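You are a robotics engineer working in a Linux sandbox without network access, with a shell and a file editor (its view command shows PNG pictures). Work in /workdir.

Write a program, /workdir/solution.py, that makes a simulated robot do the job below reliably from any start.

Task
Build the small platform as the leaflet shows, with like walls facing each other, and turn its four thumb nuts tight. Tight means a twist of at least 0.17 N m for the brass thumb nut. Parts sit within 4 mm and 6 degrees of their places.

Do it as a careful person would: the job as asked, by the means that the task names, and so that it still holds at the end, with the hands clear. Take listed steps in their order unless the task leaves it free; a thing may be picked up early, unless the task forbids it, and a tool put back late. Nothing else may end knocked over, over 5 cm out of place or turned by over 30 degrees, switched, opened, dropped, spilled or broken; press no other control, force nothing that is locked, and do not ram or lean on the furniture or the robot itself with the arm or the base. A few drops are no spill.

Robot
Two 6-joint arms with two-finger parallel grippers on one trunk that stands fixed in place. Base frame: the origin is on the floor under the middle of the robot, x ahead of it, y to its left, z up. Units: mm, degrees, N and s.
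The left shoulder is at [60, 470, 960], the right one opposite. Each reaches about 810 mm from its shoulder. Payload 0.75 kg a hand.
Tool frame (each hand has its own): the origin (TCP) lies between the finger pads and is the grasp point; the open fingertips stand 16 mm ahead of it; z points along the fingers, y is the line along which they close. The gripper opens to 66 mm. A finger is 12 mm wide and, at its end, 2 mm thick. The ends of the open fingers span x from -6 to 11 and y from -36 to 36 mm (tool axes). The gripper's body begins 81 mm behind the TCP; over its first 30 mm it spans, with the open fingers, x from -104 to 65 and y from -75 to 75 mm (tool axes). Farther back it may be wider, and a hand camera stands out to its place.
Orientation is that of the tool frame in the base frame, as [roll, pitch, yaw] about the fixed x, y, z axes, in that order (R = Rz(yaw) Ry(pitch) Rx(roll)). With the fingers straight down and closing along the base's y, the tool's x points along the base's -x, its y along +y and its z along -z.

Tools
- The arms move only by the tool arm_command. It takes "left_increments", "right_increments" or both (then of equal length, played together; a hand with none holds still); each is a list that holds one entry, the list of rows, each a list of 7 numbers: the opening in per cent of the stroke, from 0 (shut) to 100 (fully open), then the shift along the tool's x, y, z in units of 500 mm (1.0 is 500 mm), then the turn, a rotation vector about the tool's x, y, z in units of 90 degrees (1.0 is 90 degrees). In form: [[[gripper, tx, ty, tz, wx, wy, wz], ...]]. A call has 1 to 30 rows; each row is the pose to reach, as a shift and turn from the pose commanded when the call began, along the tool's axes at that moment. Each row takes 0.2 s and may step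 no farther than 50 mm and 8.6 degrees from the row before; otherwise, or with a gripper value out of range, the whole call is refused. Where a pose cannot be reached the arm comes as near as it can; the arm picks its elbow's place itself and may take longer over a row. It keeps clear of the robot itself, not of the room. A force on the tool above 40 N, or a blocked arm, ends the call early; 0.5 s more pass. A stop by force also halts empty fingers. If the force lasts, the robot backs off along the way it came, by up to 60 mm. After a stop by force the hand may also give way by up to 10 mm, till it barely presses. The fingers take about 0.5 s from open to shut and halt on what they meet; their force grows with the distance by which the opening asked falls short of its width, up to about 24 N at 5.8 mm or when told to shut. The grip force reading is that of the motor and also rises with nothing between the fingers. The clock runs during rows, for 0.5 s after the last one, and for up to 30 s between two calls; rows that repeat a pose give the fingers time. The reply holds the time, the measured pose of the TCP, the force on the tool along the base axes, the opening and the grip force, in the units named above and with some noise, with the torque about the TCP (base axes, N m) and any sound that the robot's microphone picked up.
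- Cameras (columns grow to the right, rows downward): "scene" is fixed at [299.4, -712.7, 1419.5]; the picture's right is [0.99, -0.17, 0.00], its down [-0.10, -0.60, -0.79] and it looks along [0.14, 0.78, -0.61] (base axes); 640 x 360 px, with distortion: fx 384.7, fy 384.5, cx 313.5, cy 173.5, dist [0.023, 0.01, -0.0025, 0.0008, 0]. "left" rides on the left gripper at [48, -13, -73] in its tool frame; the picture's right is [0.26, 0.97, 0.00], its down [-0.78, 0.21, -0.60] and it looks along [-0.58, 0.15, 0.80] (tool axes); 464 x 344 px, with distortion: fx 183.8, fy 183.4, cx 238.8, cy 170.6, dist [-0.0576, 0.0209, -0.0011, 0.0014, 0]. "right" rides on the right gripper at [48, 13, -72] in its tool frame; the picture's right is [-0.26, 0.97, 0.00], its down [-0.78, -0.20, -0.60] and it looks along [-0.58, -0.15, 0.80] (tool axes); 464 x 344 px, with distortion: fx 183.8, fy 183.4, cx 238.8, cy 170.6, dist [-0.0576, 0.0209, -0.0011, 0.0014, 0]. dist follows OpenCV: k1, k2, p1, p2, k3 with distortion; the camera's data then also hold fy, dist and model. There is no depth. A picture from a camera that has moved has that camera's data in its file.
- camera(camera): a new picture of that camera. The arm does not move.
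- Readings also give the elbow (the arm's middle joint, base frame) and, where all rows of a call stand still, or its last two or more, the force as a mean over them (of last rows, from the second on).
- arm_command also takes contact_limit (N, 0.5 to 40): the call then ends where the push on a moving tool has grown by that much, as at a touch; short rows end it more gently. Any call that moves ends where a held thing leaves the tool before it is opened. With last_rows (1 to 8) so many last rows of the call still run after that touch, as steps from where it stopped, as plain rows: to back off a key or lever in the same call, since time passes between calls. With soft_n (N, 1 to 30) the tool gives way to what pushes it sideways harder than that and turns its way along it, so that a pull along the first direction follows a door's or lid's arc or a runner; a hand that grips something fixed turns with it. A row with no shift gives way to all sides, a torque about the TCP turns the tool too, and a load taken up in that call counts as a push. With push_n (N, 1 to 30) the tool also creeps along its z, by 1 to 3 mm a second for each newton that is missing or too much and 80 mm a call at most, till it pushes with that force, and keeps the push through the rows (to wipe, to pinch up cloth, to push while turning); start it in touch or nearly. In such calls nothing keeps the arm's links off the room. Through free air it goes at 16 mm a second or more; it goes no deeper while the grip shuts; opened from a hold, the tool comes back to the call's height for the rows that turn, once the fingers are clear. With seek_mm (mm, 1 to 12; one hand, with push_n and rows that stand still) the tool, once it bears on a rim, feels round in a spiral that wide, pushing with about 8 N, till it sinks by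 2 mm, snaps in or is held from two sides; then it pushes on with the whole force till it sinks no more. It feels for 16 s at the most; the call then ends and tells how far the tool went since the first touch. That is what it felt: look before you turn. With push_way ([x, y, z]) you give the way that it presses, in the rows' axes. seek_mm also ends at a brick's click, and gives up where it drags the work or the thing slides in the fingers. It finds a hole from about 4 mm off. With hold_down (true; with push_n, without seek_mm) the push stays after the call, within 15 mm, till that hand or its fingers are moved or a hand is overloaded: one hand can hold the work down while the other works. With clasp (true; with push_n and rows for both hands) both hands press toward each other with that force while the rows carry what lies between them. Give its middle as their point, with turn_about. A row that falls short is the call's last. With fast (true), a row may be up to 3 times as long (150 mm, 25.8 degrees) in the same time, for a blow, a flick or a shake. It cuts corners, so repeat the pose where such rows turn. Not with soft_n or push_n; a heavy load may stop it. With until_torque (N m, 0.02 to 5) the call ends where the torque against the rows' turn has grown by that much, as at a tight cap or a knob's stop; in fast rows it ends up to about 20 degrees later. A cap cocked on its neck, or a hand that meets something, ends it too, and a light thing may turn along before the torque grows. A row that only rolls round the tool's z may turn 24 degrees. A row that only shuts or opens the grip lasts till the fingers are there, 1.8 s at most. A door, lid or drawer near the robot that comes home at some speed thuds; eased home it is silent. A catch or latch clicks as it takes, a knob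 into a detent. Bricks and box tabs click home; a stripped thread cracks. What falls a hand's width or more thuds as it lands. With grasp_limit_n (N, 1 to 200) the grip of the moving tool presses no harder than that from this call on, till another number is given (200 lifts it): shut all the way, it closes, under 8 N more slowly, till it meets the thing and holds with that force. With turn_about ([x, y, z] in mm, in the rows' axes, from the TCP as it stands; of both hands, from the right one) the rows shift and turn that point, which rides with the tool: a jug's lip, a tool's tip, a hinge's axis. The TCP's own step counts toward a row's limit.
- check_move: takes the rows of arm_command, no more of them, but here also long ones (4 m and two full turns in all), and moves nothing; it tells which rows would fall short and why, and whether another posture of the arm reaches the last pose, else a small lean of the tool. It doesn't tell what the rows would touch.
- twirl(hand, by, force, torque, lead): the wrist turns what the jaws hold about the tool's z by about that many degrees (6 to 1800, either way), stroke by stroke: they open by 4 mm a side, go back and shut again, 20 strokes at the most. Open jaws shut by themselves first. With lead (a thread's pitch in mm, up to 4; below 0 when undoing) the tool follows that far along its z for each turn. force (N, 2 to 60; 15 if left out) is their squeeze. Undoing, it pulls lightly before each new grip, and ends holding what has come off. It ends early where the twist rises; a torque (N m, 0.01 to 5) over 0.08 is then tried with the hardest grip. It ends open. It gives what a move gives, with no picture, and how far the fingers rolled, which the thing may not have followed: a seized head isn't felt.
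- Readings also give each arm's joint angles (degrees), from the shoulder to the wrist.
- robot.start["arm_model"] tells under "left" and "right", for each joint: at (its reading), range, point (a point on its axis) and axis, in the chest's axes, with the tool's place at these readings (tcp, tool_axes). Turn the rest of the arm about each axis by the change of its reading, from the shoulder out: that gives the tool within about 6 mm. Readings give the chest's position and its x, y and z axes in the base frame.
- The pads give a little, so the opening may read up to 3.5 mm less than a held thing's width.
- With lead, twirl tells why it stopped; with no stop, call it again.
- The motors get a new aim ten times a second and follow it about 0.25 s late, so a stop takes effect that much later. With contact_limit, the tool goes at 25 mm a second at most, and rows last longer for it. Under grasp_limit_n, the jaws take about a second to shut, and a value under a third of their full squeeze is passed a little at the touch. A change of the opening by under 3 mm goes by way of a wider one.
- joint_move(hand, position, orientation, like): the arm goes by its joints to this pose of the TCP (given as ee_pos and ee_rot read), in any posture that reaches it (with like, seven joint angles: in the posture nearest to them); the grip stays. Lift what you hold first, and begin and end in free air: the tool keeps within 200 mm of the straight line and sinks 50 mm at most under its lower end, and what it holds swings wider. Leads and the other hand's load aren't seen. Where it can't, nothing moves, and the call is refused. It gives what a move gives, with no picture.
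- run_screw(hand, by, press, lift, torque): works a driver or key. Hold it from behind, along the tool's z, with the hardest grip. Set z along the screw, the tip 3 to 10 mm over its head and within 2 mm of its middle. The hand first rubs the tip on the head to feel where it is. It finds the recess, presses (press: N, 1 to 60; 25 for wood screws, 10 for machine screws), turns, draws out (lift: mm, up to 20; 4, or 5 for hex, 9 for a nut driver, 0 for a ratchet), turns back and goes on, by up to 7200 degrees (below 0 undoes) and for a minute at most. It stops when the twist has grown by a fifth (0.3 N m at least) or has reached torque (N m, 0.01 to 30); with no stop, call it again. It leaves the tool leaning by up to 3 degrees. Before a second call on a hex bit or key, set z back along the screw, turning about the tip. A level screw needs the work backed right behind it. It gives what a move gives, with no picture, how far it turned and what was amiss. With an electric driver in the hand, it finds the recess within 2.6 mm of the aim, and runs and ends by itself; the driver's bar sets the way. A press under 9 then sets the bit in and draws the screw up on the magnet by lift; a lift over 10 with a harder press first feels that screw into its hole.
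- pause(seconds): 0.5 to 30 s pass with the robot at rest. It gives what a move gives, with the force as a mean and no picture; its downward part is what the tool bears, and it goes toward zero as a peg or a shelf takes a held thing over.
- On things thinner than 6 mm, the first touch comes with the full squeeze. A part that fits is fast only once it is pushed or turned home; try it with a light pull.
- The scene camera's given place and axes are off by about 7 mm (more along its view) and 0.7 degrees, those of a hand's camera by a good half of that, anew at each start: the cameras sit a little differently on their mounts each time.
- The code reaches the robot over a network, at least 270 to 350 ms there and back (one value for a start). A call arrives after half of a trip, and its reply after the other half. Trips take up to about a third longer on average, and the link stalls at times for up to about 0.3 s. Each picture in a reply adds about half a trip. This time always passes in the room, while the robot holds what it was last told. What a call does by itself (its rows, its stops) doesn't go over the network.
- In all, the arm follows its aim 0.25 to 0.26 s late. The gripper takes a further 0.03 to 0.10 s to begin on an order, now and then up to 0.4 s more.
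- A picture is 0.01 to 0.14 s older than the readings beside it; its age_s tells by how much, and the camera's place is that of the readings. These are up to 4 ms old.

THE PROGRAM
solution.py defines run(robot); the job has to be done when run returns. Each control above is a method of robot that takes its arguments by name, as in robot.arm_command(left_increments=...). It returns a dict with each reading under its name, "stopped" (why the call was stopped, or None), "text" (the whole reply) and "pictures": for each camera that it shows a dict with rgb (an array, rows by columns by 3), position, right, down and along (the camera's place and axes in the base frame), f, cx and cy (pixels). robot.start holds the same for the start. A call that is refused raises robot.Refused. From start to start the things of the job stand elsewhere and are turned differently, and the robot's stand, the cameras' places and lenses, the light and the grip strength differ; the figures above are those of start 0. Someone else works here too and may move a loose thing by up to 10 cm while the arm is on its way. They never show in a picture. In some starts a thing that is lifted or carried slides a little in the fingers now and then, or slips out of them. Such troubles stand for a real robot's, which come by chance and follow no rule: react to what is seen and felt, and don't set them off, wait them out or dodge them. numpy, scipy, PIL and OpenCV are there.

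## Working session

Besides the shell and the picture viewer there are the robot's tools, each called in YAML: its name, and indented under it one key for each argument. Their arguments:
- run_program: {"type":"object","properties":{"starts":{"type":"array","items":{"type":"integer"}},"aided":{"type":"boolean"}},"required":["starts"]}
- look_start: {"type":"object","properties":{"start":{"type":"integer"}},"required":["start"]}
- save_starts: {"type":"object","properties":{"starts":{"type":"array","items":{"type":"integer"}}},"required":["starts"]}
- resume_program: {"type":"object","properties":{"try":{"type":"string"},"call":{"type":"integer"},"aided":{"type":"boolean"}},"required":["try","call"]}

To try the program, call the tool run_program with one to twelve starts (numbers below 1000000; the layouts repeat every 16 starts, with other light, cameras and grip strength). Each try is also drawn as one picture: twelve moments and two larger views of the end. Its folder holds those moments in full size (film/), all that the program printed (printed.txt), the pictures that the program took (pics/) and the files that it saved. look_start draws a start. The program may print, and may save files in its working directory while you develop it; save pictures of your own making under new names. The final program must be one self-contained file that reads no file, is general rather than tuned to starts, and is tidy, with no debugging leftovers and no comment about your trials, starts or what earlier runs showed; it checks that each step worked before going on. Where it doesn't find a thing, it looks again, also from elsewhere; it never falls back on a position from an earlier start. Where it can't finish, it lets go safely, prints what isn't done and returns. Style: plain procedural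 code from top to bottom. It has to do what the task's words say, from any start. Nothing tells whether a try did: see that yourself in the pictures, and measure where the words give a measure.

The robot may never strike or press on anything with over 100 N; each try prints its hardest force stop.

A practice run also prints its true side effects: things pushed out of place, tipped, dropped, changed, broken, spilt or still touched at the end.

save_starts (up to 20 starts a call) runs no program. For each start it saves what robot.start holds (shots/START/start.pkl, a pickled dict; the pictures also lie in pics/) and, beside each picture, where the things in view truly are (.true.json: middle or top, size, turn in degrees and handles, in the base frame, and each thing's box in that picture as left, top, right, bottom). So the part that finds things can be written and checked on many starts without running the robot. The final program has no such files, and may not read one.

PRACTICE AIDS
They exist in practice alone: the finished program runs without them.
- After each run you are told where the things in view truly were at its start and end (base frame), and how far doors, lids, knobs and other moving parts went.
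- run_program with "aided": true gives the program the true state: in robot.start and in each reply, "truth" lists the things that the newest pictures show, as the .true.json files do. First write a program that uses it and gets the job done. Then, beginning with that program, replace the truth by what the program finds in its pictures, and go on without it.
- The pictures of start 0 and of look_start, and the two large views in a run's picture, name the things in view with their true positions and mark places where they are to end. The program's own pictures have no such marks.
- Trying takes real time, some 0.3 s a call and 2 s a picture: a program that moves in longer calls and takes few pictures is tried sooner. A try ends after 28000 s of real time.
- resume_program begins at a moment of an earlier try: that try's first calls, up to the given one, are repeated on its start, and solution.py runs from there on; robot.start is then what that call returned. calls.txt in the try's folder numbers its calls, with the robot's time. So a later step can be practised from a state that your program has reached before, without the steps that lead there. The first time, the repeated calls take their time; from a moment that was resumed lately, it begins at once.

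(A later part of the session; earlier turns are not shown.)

```bash
cd /workdir && cat src/p5* src/p6*
```

```text
# ---------------------------------------------------------------- keeping clear

def of_kind(world, kind):
    return [thing for thing in world["things"] if thing["kind"] == kind]


def loose(world, kind):
    return [thing for thing in of_kind(world, kind) if thing["seat"] is None]


def seated(world, *kinds):
    return [thing for thing in world["things"] if thing["seat"] is not None and thing["kind"] in kinds]


def all_but(world, *things):
    return [other for other in world["things"] if not any(other is thing for thing in things)]


def distance_in_plan(points, thing):
    """How far points are from a thing, seen from above."""
    away = (points - middle_of(thing)) * [1, 1, 0] @ thing["T"][:3, :3]
    return np.linalg.norm(np.maximum(abs(away) - np.array(thing["size"]) * [1, 1, 0.5], 0), axis=-1)


def put_base(world, T):
    """Notes a new pose of the base, and with it of everything that is seated on it."""
    world["base"]["T"] = T
    for thing in world["things"]:
        if thing["seat"] is not None:
            thing["T"] = T @ thing["seat"]


FINGER_BALLS = np.array([[x, y, 16 - 59 * t, 3 * t] for t in np.linspace(0, 1, 11)
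                         for x in np.linspace(-2 - 19 * t, 8 + 11 * t, 3 + int(3 * t))
                         for y in np.linspace(8 * t, 2.4 + 23 * t, 2 + int(2 * t))]
                        + [[x, 20, z, 15] for x in (-14, 14) for z in (-55, -72)])
BODY_BALLS = np.array([[x, y, -84, 15] for x in (-9, 9) for y in np.linspace(-62, 62, 9)]
                      + [[x, y, -79, 14] for x in (32, 52) for y in (-13, 13)]
                      + [[x, y, -116, 22] for x in (-50, -72, -90) for y in (-10, 10)]
                      + [[-8, 0, -112, 32]] + [[0, 0, z, 40] for z in (-145, -172, -200)])


def surface_points(thing, spacing=10):
    half = np.array(thing["size"]) * [1, 1, 0.5]
    axes = [np.linspace(-side, side, 2 + int(2 * side / spacing)) for side in half]
    return np.stack(np.meshgrid(*axes), -1).reshape(-1, 3) + Z * half[2]


def room_around(world, balls, things):
    """How far these balls stay from the things and from the leaflet, which leans back from its foot."""
    points, radii = balls[:, :3], balls[:, 3]
    height = points[:, 2] - TABLE
    ahead = np.interp(points[:, 1], GRID[0, :, 1], world["far edge"]) - points[:, 0]
    least = np.min(np.maximum(0.9 * ahead + 0.4 * height, height - 270) - radii)
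    for thing in things:
        beyond = abs((points - middle_of(thing)) @ thing["T"][:3, :3]) - np.array(thing["size"]) * [1, 1, 0.5]
        least = min(least, np.min(np.linalg.norm(np.maximum(beyond, 0), axis=1) - radii))
    return least


def hand_room(world, arm, T, gap, things):
    """How far hand and forearm stay from the things; below zero where they would meet the table."""
    finger = FINGER_BALLS + [0, gap / 2, 0, 0]
    balls = np.vstack([finger, finger * [1, -1, 1, 1], BODY_BALLS])
    balls[:, :3] = apply(T, balls[:, :3])
    q = backward(arm["shoulder"], T)
    forearm = balls[-1, :3] - np.arange(40, 300, 40)[:, None] * (turn(Z, q[0]) @ turn(Y, q[1] + q[2]))[:, 2]
    balls = np.vstack([balls, np.c_[forearm, np.full(len(forearm), 36)]])
    return room_around(world, balls, things) if np.min(balls[:, 2] - 1.3 * balls[:, 3]) > TABLE else -1.0


def raised(arm, T, by):
    """A pose that much higher, drawn in towards the shoulder as far as the arm's reach demands."""
    wrist = T[:3, 3] + Z * by - T[:3, 2] * HAND - arm["shoulder"]
    excess = np.hypot(*wrist[:2]) - np.sqrt(WRIST_REACH ** 2 - wrist[2] ** 2)
    return shifted(T, Z * by - unit(wrist * [1, 1, 0]) * max(excess, 0))


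def way_up(arm, T, height):
    """Joint path from a pose up to where the fingers, or what they hold, hang this high over the table."""
    lowest = T[2, 3] - FINGERTIP
    if arm["held"]:
        lowest = min(lowest, apply(T @ arm["grip"], box_corners(arm["held"]))[:, 2].min())
    rise = max(TABLE + height - lowest, 0)
    return [joints_for(arm, raised(arm, T, by) if by else T) for by in np.linspace(0, rise, 2 + int(rise / 25))]


def path_room(world, arm, path):
    things, rooms = all_but(world, arm["held"]), []
    for q in path:
        T = tool_at(arm, q)
        rooms.append(hand_room(world, arm, T, max(arm["opening"], arm["gap"]), things))
        if arm["held"]:
            points = apply(T @ arm["grip"], surface_points(arm["held"]))
            rooms.append(room_around(world, np.c_[points, np.zeros(len(points))], things))
    return min(rooms)


def park(world, arm):
    rest = around_shoulder(arm, 0, 230, 1050)
    if np.linalg.norm(tool_at(arm)[:3, 3] - rest[:3, 3]) > 60:
        cross(world, arm, rest)


def cross(world, arm, goal):
    """Goes up, over everything and down to the goal."""
    for height in (160, 200, 240, 300):
        up, down = way_up(arm, tool_at(arm), height), way_up(arm, goal, height)[::-1]
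        over = arc(arm, up[-1], down[0])
        if path_room(world, arm, over) > 15:
            break
    follow(arm, up[1:] + over + down[1:])


def travel(world, arm, goal):
    """Sends the other arm out of the way, and this one to the goal."""
    for other in world["arms"]:
        if other is not arm:
            park(world, other)
    cross(world, arm, goal)


# ---------------------------------------------------------------- taking stock

GOOD_FIT, FAIR_FIT = 0.62, 0.52
# Bearing, radius, tilt and roll of the poses from which an arm looks over its half of the table.
OVERVIEW = [(-10, 240, 0, -15), (25, 260, 0, -15), (58, 340, 0, -15), (58, 490, 18, -15), (25, 480, 18, -15),
            (-8, 460, 18, -15)]
SECOND_OVERVIEW = [(0, 560, 25, 135), (25, 570, 25, 135), (50, 560, 25, 135), (62, 430, 5, 60), (30, 400, 0, 60),
                   (0, 380, 0, -70), (30, 540, 20, -100)]
# Tool height, tilt, roll and swing to the side of the poses from which an arm looks at one place.
CLOSE_VIEWS = [(1000, 5, -110, 0), (940, 0, -45, 0), (960, 25, 0, 40), (960, 25, 0, -40), (940, 0, 45, 0),
               (1000, 5, 110, 0)]
NEAR_VIEWS = [(800, 10, 0, 0), (800, 0, -90, 0), (800, 0, 90, 0)]
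COUNT = {"plate": 1, "rack": 1, "post": 4, "nut": 4}


def nearest_of(arms, point):
    return min(arms, key=lambda arm: np.linalg.norm(point - arm["shoulder"]))


def nearest_free_arm(world, point):
    return nearest_of([arm for arm in world["arms"] if not arm["held"]], point)


def view_of(arm, point, z, tilt, roll, aside):
    """A tool pose from which the hand's camera sees a point clear of the fingers; None if there is none."""
    sight = arm["mount"][:3, :3] @ [0, -0.33, 1]
    for more in range(0, 60, 5):
        R = pointing(heading_to(arm, point) + aside * DEG, (tilt + more) * DEG, roll * DEG)
        eye, way = R @ arm["mount"][:3, 3], R @ sight
        T = pose(R, point - eye + way * (z + eye[2] - point[2]) / way[2])
        if way[2] < -0.3 and reachable(arm, shifted(T, Z * 30)):
            return T
    return None


def look_from(world, arm, poses):
    shots = []
    if not arm["held"]:
        arm["opening"] = STROKE
    for T in poses:
        if T is not None and hand_room(world, arm, T, STROKE, all_but(world, arm["held"])) > 15:
            travel(world, arm, T)
            shots.append(take_shot(arm))
    return shots


def look_over(world, arm, views):
    return look_from(world, arm, [around_shoulder(arm, bearing * DEG, radius, 1060, tilt * DEG, roll * DEG * arm["side"])
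                                  for bearing, radius, tilt, roll in views])


def look_at(world, arm, point, views):
    return look_from(world, arm, [view_of(arm, point, *view) for view in views])


def overlaps(thing, others):
    return any(hidden(middle_of(a) + 0.01, middle_of(a)[None], [b])[0]
               for other in others for a, b in ((thing, other), (other, thing)))


def confirm(world, shots, thing, reach):
    """Seeks a resting thing close to where it is thought to be; returns its edges' share of support."""
    round_thing = thing["kind"] == "nut" and lean_of(thing["T"]) < 1
    return pin_down(shots, thing, reach, 0 if round_thing else reach * DEG, world["things"])


def best_pose(world, shots, thing, poses, reach, yaw_range):
    """Gives a thing the one of these poses that fits best, in doubt the first; returns its edges' share of support."""
    results = []
    for T in poses:
        thing["T"] = T
        results.append((pin_down(shots, thing, reach, yaw_range * DEG, world["things"]), thing["T"]))
    best = max(results, key=lambda result: result[0])
    support, thing["T"] = best if best[0] > results[0][0] + 0.06 else results[0]
    log("hint", thing["kind"], P(thing["T"]), ' '.join('%d' % (100 * result[0]) for result in results))
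    return support


def find(world, shots, kind, floor):
    """Adds those missing things of a kind that the pictures show on the table, or that high up on the assembly."""
    for poses, reach, yaw_range in hints([dict(shot, T=shifted(shot["T"], -Z * floor)) for shot in shots], kind):
        poses = [shifted(T, Z * floor) for T in poses]
        thing = new_thing(kind, poses[0])
        if overlaps(thing, world["things"]) or (floor and distance_in_plan(middle_of(thing), world["base"]) > 0):
            continue
        if (best_pose(world, shots, thing, poses, reach, yaw_range) > FAIR_FIT
                and confirm(world, shots, thing, 12) > GOOD_FIT and not overlaps(thing, world["things"])):
            world["things"].append(thing)
            if kind == "rack":
                stock_rack(world, shots, thing)
        if kind not in missing(world):
            break


def examine(world, nut):
    """Looks from close by which way up a nut lies."""
    x, y, z = middle_of(nut)
    floor = max(height for height in (0, BASE_TOP, PLATE_TOP) if TABLE + height < z)
    shots = look_at(world, nearest_free_arm(world, middle_of(nut)), middle_of(nut), NEAR_VIEWS + CLOSE_VIEWS[1:4])
    best_pose(world, shots, nut, nut_poses(flat(x, y, 0, TABLE + floor)), 6, 15)
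    for shot in shots[:3]: snap(shot, [nut], world["things"])
    log("examined", len(shots), round(np.arccos(np.clip(nut["T"][2, 2], -1, 1)) / DEG), true_place(nut))


def find_table_edges(world, shots):
    """Notes, for each y, where the free table begins and where the leaflet or the wall ends it."""
    plan = seen_from_above(shots, "dull", [0])
    for thing in world["things"]:
        plan[np.all(abs(apply(inverse(thing["T"]), GRID))[..., :2] < np.add(thing["size"][:2], 10), 2)] = -1
    run, ys = np.cumsum(plan, 0), GRID[0, :, 1]
    slope, middle = theilslopes(GRID[np.argmax(run[:70], 0), 0, 0][50:-50], ys[50:-50])[:2]
    world["near edge"] = middle + slope * ys
    run = np.cumsum(plan - 0.5, 0)
    world["far edge"] = minimum_filter1d(median_filter(GRID[np.argmin(run, 0), 0, 0], 21), 9)


def brightness(shots, panel, others):
    points = apply(panel["T"], [[x, y, 85] for x in (-40, 0, 40) for y in (-2.5, 2.5)])
    values = []
    for shot in shots:
        pixels = project(shot, points)
        shown = sample(shot["free"], pixels) & ~hidden(shot["T"][:3, 3], points, others)
        values += list(sample(shot["rgb"], pixels[shown]).mean(1))
    return np.median(values) if values else 0.0


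def stock_rack(world, shots, rack):
    """Adds the panels that stand in the rack; the two lighter ones are the white ones."""
    panels = [new_thing("panel", rack["T"] @ slot) for slot in RACK_SLOTS]
    world["things"] += panels
    panels.sort(key=lambda panel: brightness(shots, panel, world["things"]))
    log("panels", [brightness(shots, panel, world["things"]) for panel in panels])
    for panel, colour in zip(panels, ("black", "black", "white", "white")):
        panel["colour"] = colour


def missing(world):
    return [kind for kind in COUNT if len(of_kind(world, kind)) < COUNT[kind]]


def take_stock(world, shots):
    """Finds the missing things in the pictures, and takes more from other places as long as any are missing."""
    floors = [0] + [PLATE_TOP if seated(world, "plate") else BASE_TOP] * world["surveyed"]
    for arm in [None] + world["arms"]:
        if arm and missing(world):
            shots += look_over(world, arm, SECOND_OVERVIEW)
        for floor in floors:
            for kind in missing(world):
                find(world, shots, kind, floor)
    for plate in loose(world, "plate"):
        x, y, z = middle_of(plate)
        if 12 < z - TABLE < 25:
            world["things"] = all_but(world, *of_kind(world, "rest")) + [new_thing("rest", flat(x, y, yaw_of(plate["T"])))]


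def survey(world, robot):
    """Calibrates both arms on the base, and finds all parts."""
    arms, shots = [new_arm(robot, name) for name in ("left", "right")], []
    world.update({"arms": arms, "things": [], "pulls": 0, "far edge": np.full(GRID.shape[1], GRID[-1, 0, 0])})
    for arm in arms:
        own = look_over(world, arm, OVERVIEW)
        open_to(arm, 25)
        own.append(take_shot(arm))
        if calibrate_mount(arm, own) < GOOD_FIT:
            raise Trouble(f"the {arm['name']} camera does not show the fingers")
        shots += own
    for arm in arms + [None]:
        sightings = base_sightings(shots)
        if sightings:
            break
        if not arm:
            raise Trouble("the base is not to be seen")
        shots += look_over(world, arm, SECOND_OVERVIEW)
    base = world["base"] = new_thing("base", middlemost([T for _, T in sightings]))
    for arm in arms[::-1]:
        shots += look_at(world, arm, base["T"][:3, 3] + Z * 25, CLOSE_VIEWS)
    for _ in range(2):
        calibrate_roughly(arms, shots, base)
    support = share(calibrate_finely(arms, shots, [base], [base], (4, 3, 2, 1.2, 0.8)))
    log("calibrated", support)
    if support < 0.68:
        raise Trouble("the pictures of the base do not agree")
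    world["things"] = [base] + [new_thing("rod", None, seat=pose(np.eye(3), c * ROD_AT)) for c in CORNERS]
    put_base(world, base["T"])
    take_stock(world, shots)
    marks = [thing for thing in world["things"] if thing["kind"] in ("base", "plate", "post", "nut")]
    calibrate_finely(arms, shots, marks, world["things"], (1.2, 0.8, 0.6))
    put_base(world, base["T"])
    find_table_edges(world, shots)
    world["surveyed"] = True

# ---------------------------------------------------------------- ways to grip

# The height at which a part is gripped, the point of the pads that takes it there, its width, and the opening
# with which the fingers go round it. They close along the part's y.
GRIPS = {"post": (76, (3, 0, 6), 25, 48), "panel": (73, (3, 0, 6), 5, 22), "plate": (3, (3, 0, 8), 28, 44),
         "nut": (8, (3, 0, 12), 24, 44)}
# How far a part sinks from where it first meets the assembly to its seat.
ENTRY = {"post": ROD_TOP - POCKET_FLOOR, "panel": POST_TOP - BASE_TOP, "plate": ROD_TOP - POST_TOP,
         "nut": ROD_TOP - THREAD_TOP}
TURNS_ALIKE = {"post": 4, "panel": 2, "plate": 2, "nut": 12}
SEATS = {"post": [pose(np.eye(3), corner * ROD_AT + Z * POCKET_FLOOR) for corner in CORNERS],
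         "panel": [flat(0, 0, k * 90 * DEG, BASE_TOP) @ flat(0, ROD_AT, 0, 0) for k in (0, 2, 1, 3)],
         "plate": [flat(0, 0, k * 90 * DEG, POST_TOP) for k in (1, 0)],
         "nut": [pose(np.eye(3), corner * ROD_AT + Z * THREAD_TOP) for corner in CORNERS]}
IMPOSSIBLE = 100.0


def new_grasp(kind, tilt, offset=0, higher=0, twist=0):
    """The tool's pose on a part: tilted about the closing line, off the part's middle, or askew on it."""
    height, pad = GRIPS[kind][:2]
    R = pointing(twist * DEG, tilt * DEG)
    return {"T": pose(R, Z * (height + higher) - X * offset - R @ pad),
            "cost": (tilt / 25) ** 2 + (tilt < 0) + (offset / 30) ** 2 + (higher / 8) ** 2 + abs(twist),
            "seats": not twist and abs(tilt) <= 40}


# A panel is taken off its middle, so that the camera sees its end, but no farther than the posts allow. Grasps
# tilted by over 40 degrees serve to fetch a part from afar, or to stand it up again.
GRASPS = {"post": [new_grasp("post", tilt) for tilt in range(-50, 41, 10)]
          + [new_grasp("post", tilt, 0, 10, twist) for tilt in (50, 60, 70) for twist in range(-21, 22, 7)]
          + [new_grasp("post", 90, 0, -20)],
          "panel": [new_grasp("panel", *way)
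                    for way in ((0, 28), (10, 16), (20, 24), (30, 22, 3), (40, 18, 8), (50, 32, 4))],
          "plate": [new_grasp("plate", tilt, 0, higher) for tilt in range(0, 41, 10) for higher in (0, 6.5)],
          "nut": [new_grasp("nut", tilt) for tilt in (-135, -45, -25, 0, 12, 24, 36, 45, 55, 65, 90, 115, 135, 155)]}


def alike(kind, T):
    """All poses in which a part fills the same room as in T."""
    flips = [np.eye(4)] if kind == "nut" else [np.eye(4), upside_down(kind)]
    return [T @ flip @ flat(0, 0, 2 * np.pi * k / TURNS_ALIKE[kind], 0)
            for flip in flips for k in range(TURNS_ALIKE[kind])]


def toppled(part):
    return all(T[2, 2] < 0.9 for T in alike(part["kind"], part["T"]))


def obstacles(world, part):
    """What the hand must keep clear of at a part. The plate's rest is open under the windows."""
    return all_but(world, part, *of_kind(world, "rest") * (part["kind"] == "plate"))


def ways(world, arm, part, T, numbers, lift):
    """For each of these grasps by which the arm can lift the part from T: a cost, and the pose alike to use."""
    kind, others, best = part["kind"], obstacles(world, part), {}
    poses, (shut, opened) = alike(kind, T), GRIPS[kind][2:]
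    for number in numbers:
        grasp, options = GRASPS[kind][number], []
        for same in poses:
            tool = same @ grasp["T"]
            if tool[2, 2] > -0.3 or abs(tool[2, 1]) > 0.4:
                continue
            span = max(stretch(arm, tool), stretch(arm, shifted(tool, Z * lift)))
            if span < WRIST_REACH and reachable(arm, tool) and reachable(arm, raised(arm, tool, 170)):
                q = joints_for(arm, tool) / DEG
                strain = (q[5] / 140) ** 4 + (q[3] / 60) ** 2 + 2 * ramp(span, 560, 600)
                rebuffs = sum(np.linalg.norm(apply(tool - barred, [0, 70, -80])) < 25 for barred in arm["barred"])
                options.append((grasp["cost"] + strain + 8 * rebuffs, same))
        for cost, same in sorted(options, key=lambda option: option[0]):
            if cost < best.get(number, [np.inf])[0]:
                room = min(hand_room(world, arm, raised(arm, same @ grasp["T"], up), gap, others)
                           for up, gap in ((2, shut), (2, opened), (30, opened), (60, opened), (100, opened)))
                cost += 3 * ramp(room, 12, 2)
                if room > 1 and cost < best.get(number, [np.inf])[0]:
                    best[number] = cost, same
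    return best


def ways_to_pick(world, arm, part):
    return ways(world, arm, part, part["T"], range(len(GRASPS[part["kind"]])), 35)


def ways_to_seat(world, arm, part, seat):
    numbers = [number for number, grasp in enumerate(GRASPS[part["kind"]]) if grasp["seats"]]
    return ways(world, arm, part, world["base"]["T"] @ seat, numbers, ENTRY[part["kind"]] + 8)


# ---------------------------------------------------------------- picking and putting down

def miss(arm, T):
    """How far the tool, or the foot of what it holds, is from where T would have it."""
    point = arm["grip"][:3, 3] if arm["held"] else Z * 8
    return apply(tool_at(arm), point) - apply(T, point)


def nudge_to(arm, T, within):
    """Repeats short moves till the hand is close to T."""
    for _ in range(5):
        if np.linalg.norm(miss(arm, T) * [1, 1, 0.7]) < within:
            break
        lower(arm, T)
        log("  nudge", miss(arm, T))
    if np.linalg.norm(miss(arm, T)) > 6:
        arm["barred"].append(T)
        raise Trouble(f"something is in the {arm['name']} hand's way")


def has_hold(arm):
    return bool(arm["held"]) and arm["gap"] > 0.8 * GRIPS[arm["held"]["kind"]][2] - 2.5


def pinch_point(arm):
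    """The point of the held part's middle plane at which the pads hold it."""
    return apply(inverse(arm["grip"]), GRIPS[arm["held"]["kind"]][1]) * [1, 0, 1]


def fit_grip(arm, shot, part, others, grip, widths):
    """Fits the held part's pose near this grip, once squared to the pads; returns the support and the grip found."""
    point, tool = pinch_point(arm), tool_at(arm)
    grip = twisted(grip, np.r_[-apply(grip, point) * Y, np.cross(grip[:3, 1], Y) * np.sign(grip[1, 1])], point)

    def place(twist):
        part["T"] = tool @ twisted(grip, twist, point)

    spread = np.array([2, 0.4, 2, 0.7 * DEG, 3 * DEG, 0.7 * DEG])
    return share(fit([(shot, part)], place, spread, widths, others)), inverse(tool) @ part["T"]


def check_grip(world, arm, shot):
    """Measures how the part sits in the fingers, seeking wider and wider if it has slid or turned there."""
    kind, tool, others = arm["held"]["kind"], tool_at(arm), seated(world, "post")
    if not has_hold(arm):
        raise Trouble(f"the {kind} is not in the fingers")
    part = dict(arm["held"], edges=HELD_EDGES[kind])
    if len(seen_edges(shot, part, others)[0]) < 0.6 * len(seen_edges(shot, part, [])[0]):
        return
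    support, grip = fit_grip(arm, shot, part, others, arm["grip"], (3, 2, 1.2, 0.8))
    trace = [round(support, 2)]
    for enough, shifts, angles in ((0.88, [0], (-5, 0, 5)), (0.72, (-4, 0, 4), range(-36, 37, 8))):
        if support < enough:
            slips = [np.r_[X * aside - tool[2, :3] * down, Y * angle * DEG]
                     for aside in shifts for down in range(-4, 29, 4) for angle in angles]
            rough = [fit_grip(arm, shot, part, others, twisted(arm["grip"], slip, pinch_point(arm)), (4, 2.5, 1.2))
                     for slip in slips]
            other = max((fit_grip(arm, shot, part, others, near, (2, 1.2, 0.8))
                         for _, near in sorted(rough, key=lambda result: -result[0])[:4]), key=lambda result: result[0])
            trace.append(round(other[0], 2))
            if other[0] > support + 0.04:
                support, grip = other
    log("  grip", *trace, P(inverse(arm["grip"]) @ grip), "gap", arm["gap"], true_place(dict(part, T=tool @ grip)))
    arm["grip"], arm["held"]["T"] = grip, tool @ grip
    snap(shot, [dict(part, T=tool @ grip)], others)
    if support < 0.4:
        raise Trouble(f"the {kind} is not in the fingers as it should be")


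def pick(world, arm, part, T, number):
    """Grips a part, which stands as in T, and lifts it a little."""
    kind, grasp = part["kind"], GRASPS[part["kind"]][number]["T"]
    part["T"], arm["opening"] = T, GRIPS[kind][3]
    travel(world, arm, raised(arm, T @ grasp, 70))
    relax(arm)
    shot = take_shot(arm)
    support = confirm(world, [shot], part, 9)
    log("pick", kind, arm["name"], round(lean_of(grasp) / DEG), P(T), round(support, 2), P(inverse(T) @ part["T"]), true_place(part))
    snap(shot, [part], world["things"])
    if support < FAIR_FIT:
        part["T"] = T
        raise Trouble(f"the {kind} is not where it was")
    part["home"] = part["T"]
    goal = part["T"] @ grasp
    move(arm, raised(arm, goal, 45))
    lower(arm, shifted(goal, Z * 2))
    nudge_to(arm, goal, 1.5)
    open_to(arm, 0)
    arm["held"], arm["grip"] = part, inverse(tool_at(arm)) @ part["T"]
    log("  shut", arm["gap"], miss(arm, goal))
    move(arm, raised(arm, goal, 35), 6)
    check_grip(world, arm, take_shot(arm))


def holding(arm, T, height=0.0):
    """The tool pose that holds the part as in T, or that much higher."""
    return shifted(T @ inverse(arm["grip"]), Z * height)


def height_over(arm, T):
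    """How far the highest corner of the held part's foot is above where it would be in T."""
    foot = CORNERS * arm["held"]["size"]
    return np.max((apply(arm["held"]["T"], foot) - apply(T, foot))[:, 2])


def ease_to(arm, T, height, radius, turns):
    circle_to(arm, holding(arm, T, height), arm["grip"][:3, 3], radius, turns)


def push_home(world, arm, T):
    """Lowers the part until it rests as in T, easing it on where it catches. Where the posts hold the hand up, a panel
    may be left to glide the last bit."""
    catches = 0
    while catches < 4:
        height = height_over(arm, T)
        goal = max(height - 30, 6) if height > 12 else -3
        lower(arm, holding(arm, T, goal))
        log("  down", round(goal), miss(arm, holding(arm, T)), arm["force"])
        if height_over(arm, T) > goal + 5:
            catches += 1
            check_grip(world, arm, take_shot(arm))
            ease_to(arm, T, height_over(arm, T) - 6, 2.5, 3)
            log("  ease", miss(arm, holding(arm, T)), arm["force"])
        if goal < 0:
            check_grip(world, arm, take_shot(arm))
            if height_over(arm, T) < 2.5 + catches * (5 if arm["held"]["kind"] == "panel" else 1):
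                return
            catches += 0.5
    raise Trouble(f"the {arm['held']['kind']} does not go all the way down")


def let_go(arm):
    kind, arm["held"] = arm["held"]["kind"], None
    open_to(arm, GRIPS[kind][3] - 4)
    move(arm, raised(arm, tool_at(arm), 70), 10)


def put_down(world, arm, T):
    part = arm["held"]
    travel(world, arm, raised(arm, holding(arm, T), 50))
    check_grip(world, arm, take_shot(arm))
    nudge_to(arm, holding(arm, T, 27), 2)
    if part["kind"] == "panel":
        ease_to(arm, T, 15, 2.5, 8)
    push_home(world, arm, T)
    let_go(arm)
    part["T"] = shifted(T, (part["T"] - T)[:3, 3] * [1, 1, 0])
    shot = take_shot(arm)
    support = confirm(world, [shot], part, 10)
    log("put", P(T), "stands", round(support, 2), P(inverse(T) @ part["T"]))
    snap(shot, [part], world["things"])
    if support < FAIR_FIT:
        raise Trouble(f"the {part['kind']} does not stand where it was put")
```

```bash
cd /workdir && cat src/p7* src/p8*
```

```text
# ---------------------------------------------------------------- watching the assembly

def solid(world):
    return all_but(world, *of_kind(world, "rod"))


def assembly(world):
    """The base with all that is seated on it, as one thing."""
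    edges = [moved_edges(part["edges"], part["seat"]) for part in seated(world, *SEATS)]
    return new_thing("base", world["base"]["T"], edges=np.vstack([EDGES["base"]] + edges))


def locate_base(world, arm):
    """Measures where the assembly stands, seeking wider if it is not where it was; returns the pictures."""
    shots = []
    for views, reach, yaw_range in ((CLOSE_VIEWS[1:4], 9, 5), ([], 36, 20), (CLOSE_VIEWS[::5], 130, 45)):
        shots += look_at(world, arm, world["base"]["T"][:3, 3] + Z * 60, views)
        whole = assembly(world)
        pin_down(shots, whole, reach, yaw_range * DEG, solid(world))
        before = world["base"]["T"]
        put_base(world, whole["T"])
        support = refine(shots, whole, [2, 2, 0, 0, 0, DEG], (1.5, 1.0, 0.7), solid(world))
        log("locate", arm["name"], len(shots), round(support, 2), P(whole["T"]), "moved", P(inverse(before) @ whole["T"]), true_place(whole))
        if support > 0.55:
            put_base(world, whole["T"])
            return shots
        for shot in shots: snap(shot, [whole], solid(world))
        put_base(world, before)
    raise Trouble("the base is not to be seen")


def sight_base(world, shot):
    """Corrects the base's pose from a close picture, as far as that shows it."""
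    whole = assembly(world)
    count = len(seen_edges(shot, whole, solid(world))[0])
    support = refine([shot], whole, [1, 1, 0, 0, 0, 0.4 * DEG], (2, 1.2, 0.8), solid(world))
    log("  base", count, round(support, 2), P(inverse(world["base"]["T"]) @ whole["T"]))
    snap(shot, [whole], solid(world))
    if count > 60 and support < 0.35:
        raise Trouble("the base is not where it was")
    if count > 60 and support > 0.5:
        put_base(world, whole["T"])


def sits_in(world, shots, part, seat):
    """Whether the pictures show the part in this seat. If not, it counts as loose, where it fits best over the seat."""
    place = part["T"] = world["base"]["T"] @ seat
    others = [other for other in solid(world) if other is not part]
    search(shots, part, [Z * 0], lattice((0, 0, 11), 1) + Z * 10, others)
    support = refine(shots, part, [1, 1, 1, 0, 0, 0], (1.5, 1.0, 0.7), others)
    log("inspect", part["kind"], round(support, 2), (part["T"] - place)[:3, 3], true_place(part))
    if support < 0.5 or np.linalg.norm((part["T"] - place)[:3, 3]) > 3:
        for shot in shots: snap(shot, [part], others)
        part["seat"] = None
        return False
    part["T"], part["seat"] = place, seat
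    return True


def inspect(world, arm, part):
    if not sits_in(world, locate_base(world, arm), part, part["seat"]):
        raise Trouble(f"a {part['kind']} does not sit in its place")


# ---------------------------------------------------------------- seating a part

def hover(world, arm, seat):
    """Holds the part over its seat, and measures grip and base there; returns the part's pose where it will first
    meet the assembly."""
    entry = ENTRY[arm["held"]["kind"]]
    for _ in range(3):
        mouth = shifted(world["base"]["T"] @ seat, Z * entry)
        goal = holding(arm, mouth)
        travel(world, arm, raised(arm, goal, 28))
        relax(arm)
        shot = take_shot(arm)
        check_grip(world, arm, shot)
        sight_base(world, shot)
        if np.linalg.norm(apply(holding(arm, mouth) - goal, -Z * 100)) < 8:
            break
    return shifted(world["base"]["T"] @ seat, Z * entry)


def enter(world, arm, mouth):
    """Lowers the part onto rod or slots, circling, and checks in two stages that it sinks in."""
    kind = arm["held"]["kind"]
    if not reachable(arm, holding(arm, mouth, 4)):
        raise Trouble(f"the {kind} cannot be brought over its place")
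    move(arm, raised(arm, holding(arm, mouth), 24), 6)
    lower(arm, holding(arm, mouth, 5))
    nudge_to(arm, holding(arm, mouth, 4), 1.3)
    log("  over", miss(arm, holding(arm, mouth)), arm["force"])
    ease_to(arm, mouth, -6, 2.2, 8)
    log("  touch", miss(arm, holding(arm, mouth)), arm["force"])
    check_grip(world, arm, take_shot(arm))
    log("  first", round(height_over(arm, mouth), 1))
    depth = min(ENTRY[kind], 12)
    if height_over(arm, mouth) < -3:
        lower(arm, holding(arm, mouth, -depth - 1))
        check_grip(world, arm, take_shot(arm))
        log("  second", round(height_over(arm, mouth), 1), arm["force"])
    if height_over(arm, mouth) > -0.55 * depth:
        raise Trouble(f"the {kind} does not go in")


def seat_part(world, arm, seat):
    """Seats the part in the hand. If it does not go in, the other hand looks where the base is, and it is tried a
    little aside."""
    part, first_grip = arm["held"], arm["grip"]
    part["bound for"] = seat
    for attempt in range(9):
        aside = turn(Z, attempt * 135 * DEG) @ X * (1.8 if attempt > 2 else 0)
        try:
            enter(world, arm, shifted(hover(world, arm, seat), aside))
            push_home(world, arm, world["base"]["T"] @ seat)
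            break
        except Trouble:
            log("TROUBLE in seat", sys.exc_info()[1])
            askew = np.linalg.norm(to_rotvec(inverse(first_grip) @ arm["grip"])) > 20 * DEG
            if attempt == 8 or askew or not has_hold(arm):
                raise
            if attempt % 3 == 1:
                locate_base(world, nearest_free_arm(world, part["T"][:3, 3]))
    part["seat"] = seat
    let_go(arm)
    put_base(world, world["base"]["T"])
    inspect(world, arm, part)

# ---------------------------------------------------------------- which part goes where, by which arm

TRACK_MARGIN = 22.0
MOST_SHIFTS, MOST_PULLS = 6, 8


def free_seats(world, kind, seats=None):
    taken = [part["seat"][:2, 3] for part in seated(world, kind)]
    return [seat for seat in seats or SEATS[kind] if all(np.linalg.norm(seat[:2, 3] - place) > 5 for place in taken)]


def in_the_way(part, track):
    return any(distance_in_plan(apply(part["T"], box_corners(part)), ghost).min() < TRACK_MARGIN for ghost in track)


def match(world, parts, seats, track=()):
    """Pairs parts with seats, easiest first. Each pair names the arms that serve its seat and, if one of them
    can also pick the part up, how."""
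    if not (parts and seats):
        return []
    ends = [[ways_to_seat(world, arm, parts[0], seat) for arm in world["arms"]] for seat in seats]
    table = []
    for part in parts:
        picks = [{} if in_the_way(part, track) else ways_to_pick(world, arm, part) for arm in world["arms"]]
        table.append([])
        for seat_ends in ends:
            users = [arm for arm, end in zip(world["arms"], seat_ends) if end]
            remoteness = min([np.linalg.norm(middle_of(part) - arm["shoulder"]) for arm in users] + [2000])
            options = [{"cost": IMPOSSIBLE + (remoteness / 200) ** 2, "arm": None}]
            for arm, start, end in zip(world["arms"], picks, seat_ends):
                options += [{"cost": start[n][0] + 2 * end[n][0], "arm": arm, "from": start[n][1], "grasp": n,
                             "seat": inverse(world["base"]["T"]) @ end[n][1]} for n in start if n in end]
            table[-1].append(dict(min(options, key=lambda option: option["cost"]), part=part, users=users))
    rows, columns = linear_sum_assignment([[pair["cost"] for pair in row] for row in table])
    return sorted((table[row][column] for row, column in zip(rows, columns)), key=lambda pair: pair["cost"])


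def free_spots(world, part, users, track):
    """Poses in which a part could stand, on the table or, a panel, in the rack; and how ill each suits the users."""
    others = all_but(world, part) + list(track)
    if part["kind"] == "panel":
        spots = np.array([rack["T"] @ slot for rack in of_kind(world, "rack") for slot in RACK_SLOTS])
        rooms = [distance_in_plan(spots[:, :3, 3], thing) for thing in others if thing["kind"] != "rack"]
    else:
        points = GRID[::5, 35:-35:5].reshape(-1, 3)
        spots = np.array([flat(*point[:2], heading_to(nearest_of(users, point), point)) for point in points])
        near, far = (np.interp(points[:, 1], GRID[0, :, 1], world[edge]) for edge in ("near edge", "far edge"))
        rooms = [distance_in_plan(points, thing) for thing in others] + [points[:, 0] - near, far - points[:, 0]]
        rooms = np.subtract(rooms, part["size"][0])
    room, moved = np.min(rooms, 0), np.linalg.norm(spots[:, :2, 3] - middle_of(part)[:2], axis=1)
    reach = np.min([np.linalg.norm(spots[:, :2, 3] - arm["shoulder"][:2], axis=1) for arm in users], 0)
    costs = np.maximum(abs(reach - 430) - 110, 0) / 8 + 4 * ramp(room, 73, 28) + moved / 200
    usable = (room > 28) & ((moved > 30) | toppled(part))
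    return spots[usable], costs[usable]


def plan_shift(world, part, users, track):
    """A way to stand a part where one of the users has it within easy reach; None if there is none. A toppled part
    that cannot be stood up at once is first laid down with its top towards the arm."""
    kind, options = part["kind"], []
    spots, costs = free_spots(world, part, users, track)
    postures = [(0, np.eye(4))] + [(30, on_its_side(kind))] * toppled(part)
    for arm in world["arms"]:
        picks = ways_to_pick(world, arm, part)
        span = np.linalg.norm(spots[:, :2, 3] - arm["shoulder"][:2], axis=1)
        limit = max([WRIST_REACH - 10 + HAND * abs(GRASPS[kind][n]["T"][0, 2]) for n in picks] + [0])
        usable = np.flatnonzero(span < limit)
        for k in usable[np.argsort((costs + 5 * ramp(span, 560, 760))[usable])[:12]]:
            for detour, posture in postures:
                options += [(costs[k] + picks[n][0] + cost + detour, arm, picks[n][1], n, T)
                            for n, (cost, T) in ways(world, arm, part, spots[k] @ posture, picks, 25).items()]
    return min(options, key=lambda option: option[0])[1:] if options else None


def shift_one(world, pairs, track=()):
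    """Brings the part of one of these pairs nearer to an arm that serves its seat; tells whether it did."""
    for pair in pairs:
        part = pair["part"]
        plan = part.get("shifts", 0) < MOST_SHIFTS and plan_shift(world, part, pair["users"] or world["arms"], track)
        if plan:
            arm, start, number, end = plan
            part["shifts"] = part.get("shifts", 0) + 1
            pick(world, arm, part, start, number)
            put_down(world, arm, end)
            return True
    return False


def hindrances(world, track):
    """Pairs whose part lies in the base's track, or could not be seated from where it is once the platform stands
    at the track's end."""
    here = world["base"]["T"]
    put_base(world, track[-1]["T"])
    pairs = match(world, loose(world, "post"), free_seats(world, "post"), track[1:])
    world["things"].append(new_thing("platform", track[-1]["T"]))
    pairs += match(world, loose(world, "nut"), free_seats(world, "nut"), track[1:])
    world["things"].pop()
    put_base(world, here)
    return [pair for pair in pairs if not pair["arm"]]


# ---------------------------------------------------------------- drawing the base within reach
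# Places on the table are complex numbers here.

TRAIL = 76.0  # the base's friction resists turning as if it all acted this far from the middle


def in_plan(points):
    return points[..., 0] + 1j * points[..., 1]


def wrist_places(world, kind, seats):
    """Arm, cost and place of the wrist, relative to the base, for each way to bring a part over one of these seats.
    Panels and plate must be seated with the grasp by which they are picked up."""
    grasps = [(arm, number) for arm in world["arms"] for number in range(len(GRASPS[kind]))]
    if kind in ("panel", "plate"):
        picks = [{(arm["name"], n) for arm in world["arms"] for n in ways_to_pick(world, arm, part)
                  if GRASPS[kind][n]["seats"]} for part in loose(world, kind)]
        grasps = [(arm, n) for arm, n in grasps if all((arm["name"], n) in each for each in picks if each)] or grasps
    return [[(arm, GRASPS[kind][n]["cost"], apply(same @ GRASPS[kind][n]["T"], -Z * HAND) + Z * (ENTRY[kind] + 8))
             for same in alike(kind, seat)[:TURNS_ALIKE[kind]] for arm, n in grasps if GRASPS[kind][n]["seats"]]
            for seat in seats]


def demands(world):
    """The wrist places for each thing that is still to be done on the base."""
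    wanted = [places for kind in ("post", "panel") for places in wrist_places(world, kind, free_seats(world, kind))]
    if loose(world, "plate"):
        wanted += 2 * [sum(wrist_places(world, "plate", [SEATS["plate"][pair] for pair in white_pairs(world)]), [])]
    rods = free_seats(world, "nut") + [nut["seat"] for nut in seated(world, "nut") if "twist" not in nut]
    return wanted + [[(arm, 0, seat[:3, 3] + Z * (FINGERTIP + HAND)) for arm in world["arms"]] for seat in rods]


def awkwardness(wanted, centres, yaws):
    """How much the hands would have to tilt and stretch with the base at each of these places."""
    total, turns = 0, np.exp(1j * yaws)
    for places in wanted:
        costs = []
        for arm, cost, wrist in places:
            away = centres + in_plan(wrist) * turns - in_plan(arm["shoulder"])
            span = np.hypot(abs(away), TABLE + wrist[2] - arm["shoulder"][2])
            costs.append(cost + np.interp(span, [560, 588, WRIST_REACH, 1400], [0, 1, 12, 112]))
        total = total + np.min(costs, 0)
    return total


def white_pairs(world):
    """Which of the two pairs of facing sides may take the white walls."""
    for panel in seated(world, "panel"):
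        return [int((abs(panel["seat"][0, 3]) > 30) == (panel["colour"] == "white"))]
    return [0, 1]


def trail(base, corner, legs):
    """Step by step, the rod's places and the base's places and turns while the rod is led along two legs."""
    yaw = np.full(legs.shape[1], yaw_of(base["T"]))
    rod = in_plan(base["T"][:3, 3]) + corner * np.exp(1j * yaw)
    rods, yaws = [rod], [yaw]
    for step in np.repeat(legs / 8, 8, axis=0):
        lever = corner * np.exp(1j * yaws[-1])
        yaws.append(yaws[-1] + (lever.conj() * step).imag / (abs(corner) ** 2 + TRAIL ** 2))
        rods.append(rods[-1] + step)
    return np.array(rods), np.array(rods) - corner * np.exp(1j * np.array(yaws)), np.array(yaws)


def pull_costs(world, wanted, movable, corner, legs):
    rods, centres, yaws = trail(world["base"], corner, legs)
    pushed = np.sum(np.maximum(-(np.diff(rods, axis=0).conj() * (rods - centres)[1:]).real, 0), 0) / abs(corner)
    doubt = 2 * DEG + 0.08 * np.sum(abs(np.diff(yaws, axis=0)), 0) + pushed * 0.1 * DEG
    costs = np.mean([awkwardness(wanted, rods[-1] - corner * np.exp(1j * yaw), yaw)
                     for yaw in (yaws[-1] - doubt, yaws[-1] + doubt)], 0)
    span = np.min([abs(rods - in_plan(arm["shoulder"])).max(0) for arm in world["arms"]], 0)
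    costs += abs(legs).sum(0) / 150 + pushed / 30 + 2 * ramp(span, 580, 680) + 1000 * (span > 700)
    for thing in world["things"]:
        if thing["seat"] is None and thing is not world["base"]:
            outline = np.unique(np.round(in_plan(apply(thing["T"], surface_points(thing, 25)))))
            local = (outline - centres[..., None]) * np.exp(-1j * yaws)[..., None]
            room = np.maximum(abs(local.real), abs(local.imag)).min(2) - SIZE["base"][0]
            if any(thing is other for other in movable):
                costs += 1.5 * (room.min(0) < TRACK_MARGIN)
            else:
                costs += 3 * ramp(room[1:].min(0), 35, 5) + 1000 * (room.min(0) < min(room[0, 0] - 1, 6))
    corners = centres[..., None] + in_plan(CORNERS * SIZE["base"]) * np.exp(1j * yaws)[..., None]
    overhang = (np.interp(corners.imag, GRID[0, :, 1], world["near edge"]) - corners.real).max((0, 2))
    behind = (corners.real - np.interp(corners.imag, GRID[0, :, 1], world["far edge"])).max(2)
    return costs + np.maximum(overhang + 5, 0) ** 2 / 150 + 1000 * (behind.max(0) > max(behind[0, 0] + 3, -20))


def plan_pull(world):
    """The rod's way and the base's track for the best pull on a rod; no way if none is worth the trouble."""
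    base, wanted, chance = world["base"], demands(world), np.random.default_rng(0)
    movable = [part for part in loose(world, "post") + loose(world, "nut")
               if part.get("shifts", 0) < MOST_SHIFTS and any(ways_to_pick(world, arm, part) for arm in world["arms"])]
    least = awkwardness(wanted, in_plan(base["T"][:3, 3]), yaw_of(base["T"])) - (5 if world["pulls"] else 2.5)
    log("awkward", round(least, 1))
    way, track = [], [new_thing("base", base["T"])]
    for corner in in_plan(CORNERS * ROD_AT) if least > 0 and world["pulls"] < MOST_PULLS else []:
        legs = np.zeros((2, 40))
        for spread in (90, 40, 20, 10, 5):
            scatter = in_plan(chance.normal(size=(2, 1200, 2))) * chance.uniform(0, 1.5 * spread, 1200)
            legs = np.hstack([legs, np.repeat(legs, 30, axis=1) + scatter])
            costs = pull_costs(world, wanted, movable, corner, legs)
            legs = legs[:, np.argsort(costs)[:40]]
        if costs.min() < least:
            rods, centres, yaws = (values[:, 0] for values in trail(base, corner, legs[:, :1]))
            least, way = costs.min(), [np.array([rod.real, rod.imag, TABLE + ROD_TOP - 5]) for rod in rods[::8]]
            track = [new_thing("base", flat(centre.real, centre.imag, yaw)) for centre, yaw in zip(centres, yaws)]
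    if way: log("pull plan", round(least, 1), np.array(way)[:, :2].round().tolist(), P(track[-1]["T"]))
    return way, track


def pull(world, way, goal):
    """Takes a rod by its tip and draws the base along."""
    def span(arm, point):
        return np.linalg.norm(point - arm["shoulder"])

    arm = min(world["arms"], key=lambda each: max(span(each, point) for point in way))
    farthest = max(way, key=lambda point: span(arm, point))
    poses = [shifted(hand_on(arm, farthest, [3, 0, 12]), point - farthest) for point in way]
    rod = apply(inverse(world["base"]["T"]), way[0])
    arm["opening"] = 44
    world["pulls"] += 1
    travel(world, arm, raised(arm, poses[0], 45))
    sight_base(world, take_shot(arm))
    poses[0] = shifted(poses[0], apply(world["base"]["T"], rod) - way[0])
    move(arm, shifted(poses[0], Z * 3), 6)
    nudge_to(arm, poses[0], 1.5)
    open_to(arm, 0)
    log("pull", arm["name"], round(lean_of(poses[0]) / DEG), "gap", arm["gap"])
    for T in poses[1:]:
        if arm["gap"] < 1:
            raise Trouble("the rod is not between the fingers")
        move(arm, T, 6)
        log("  leg", miss(arm, T), arm["gap"], arm["force"])
    put_base(world, shifted(goal, miss(arm, poses[-1]) * [1, 1, 0]))
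    open_to(arm, 44)
    move(arm, raised(arm, tool_at(arm), 45), 10)
    locate_base(world, arm)
```

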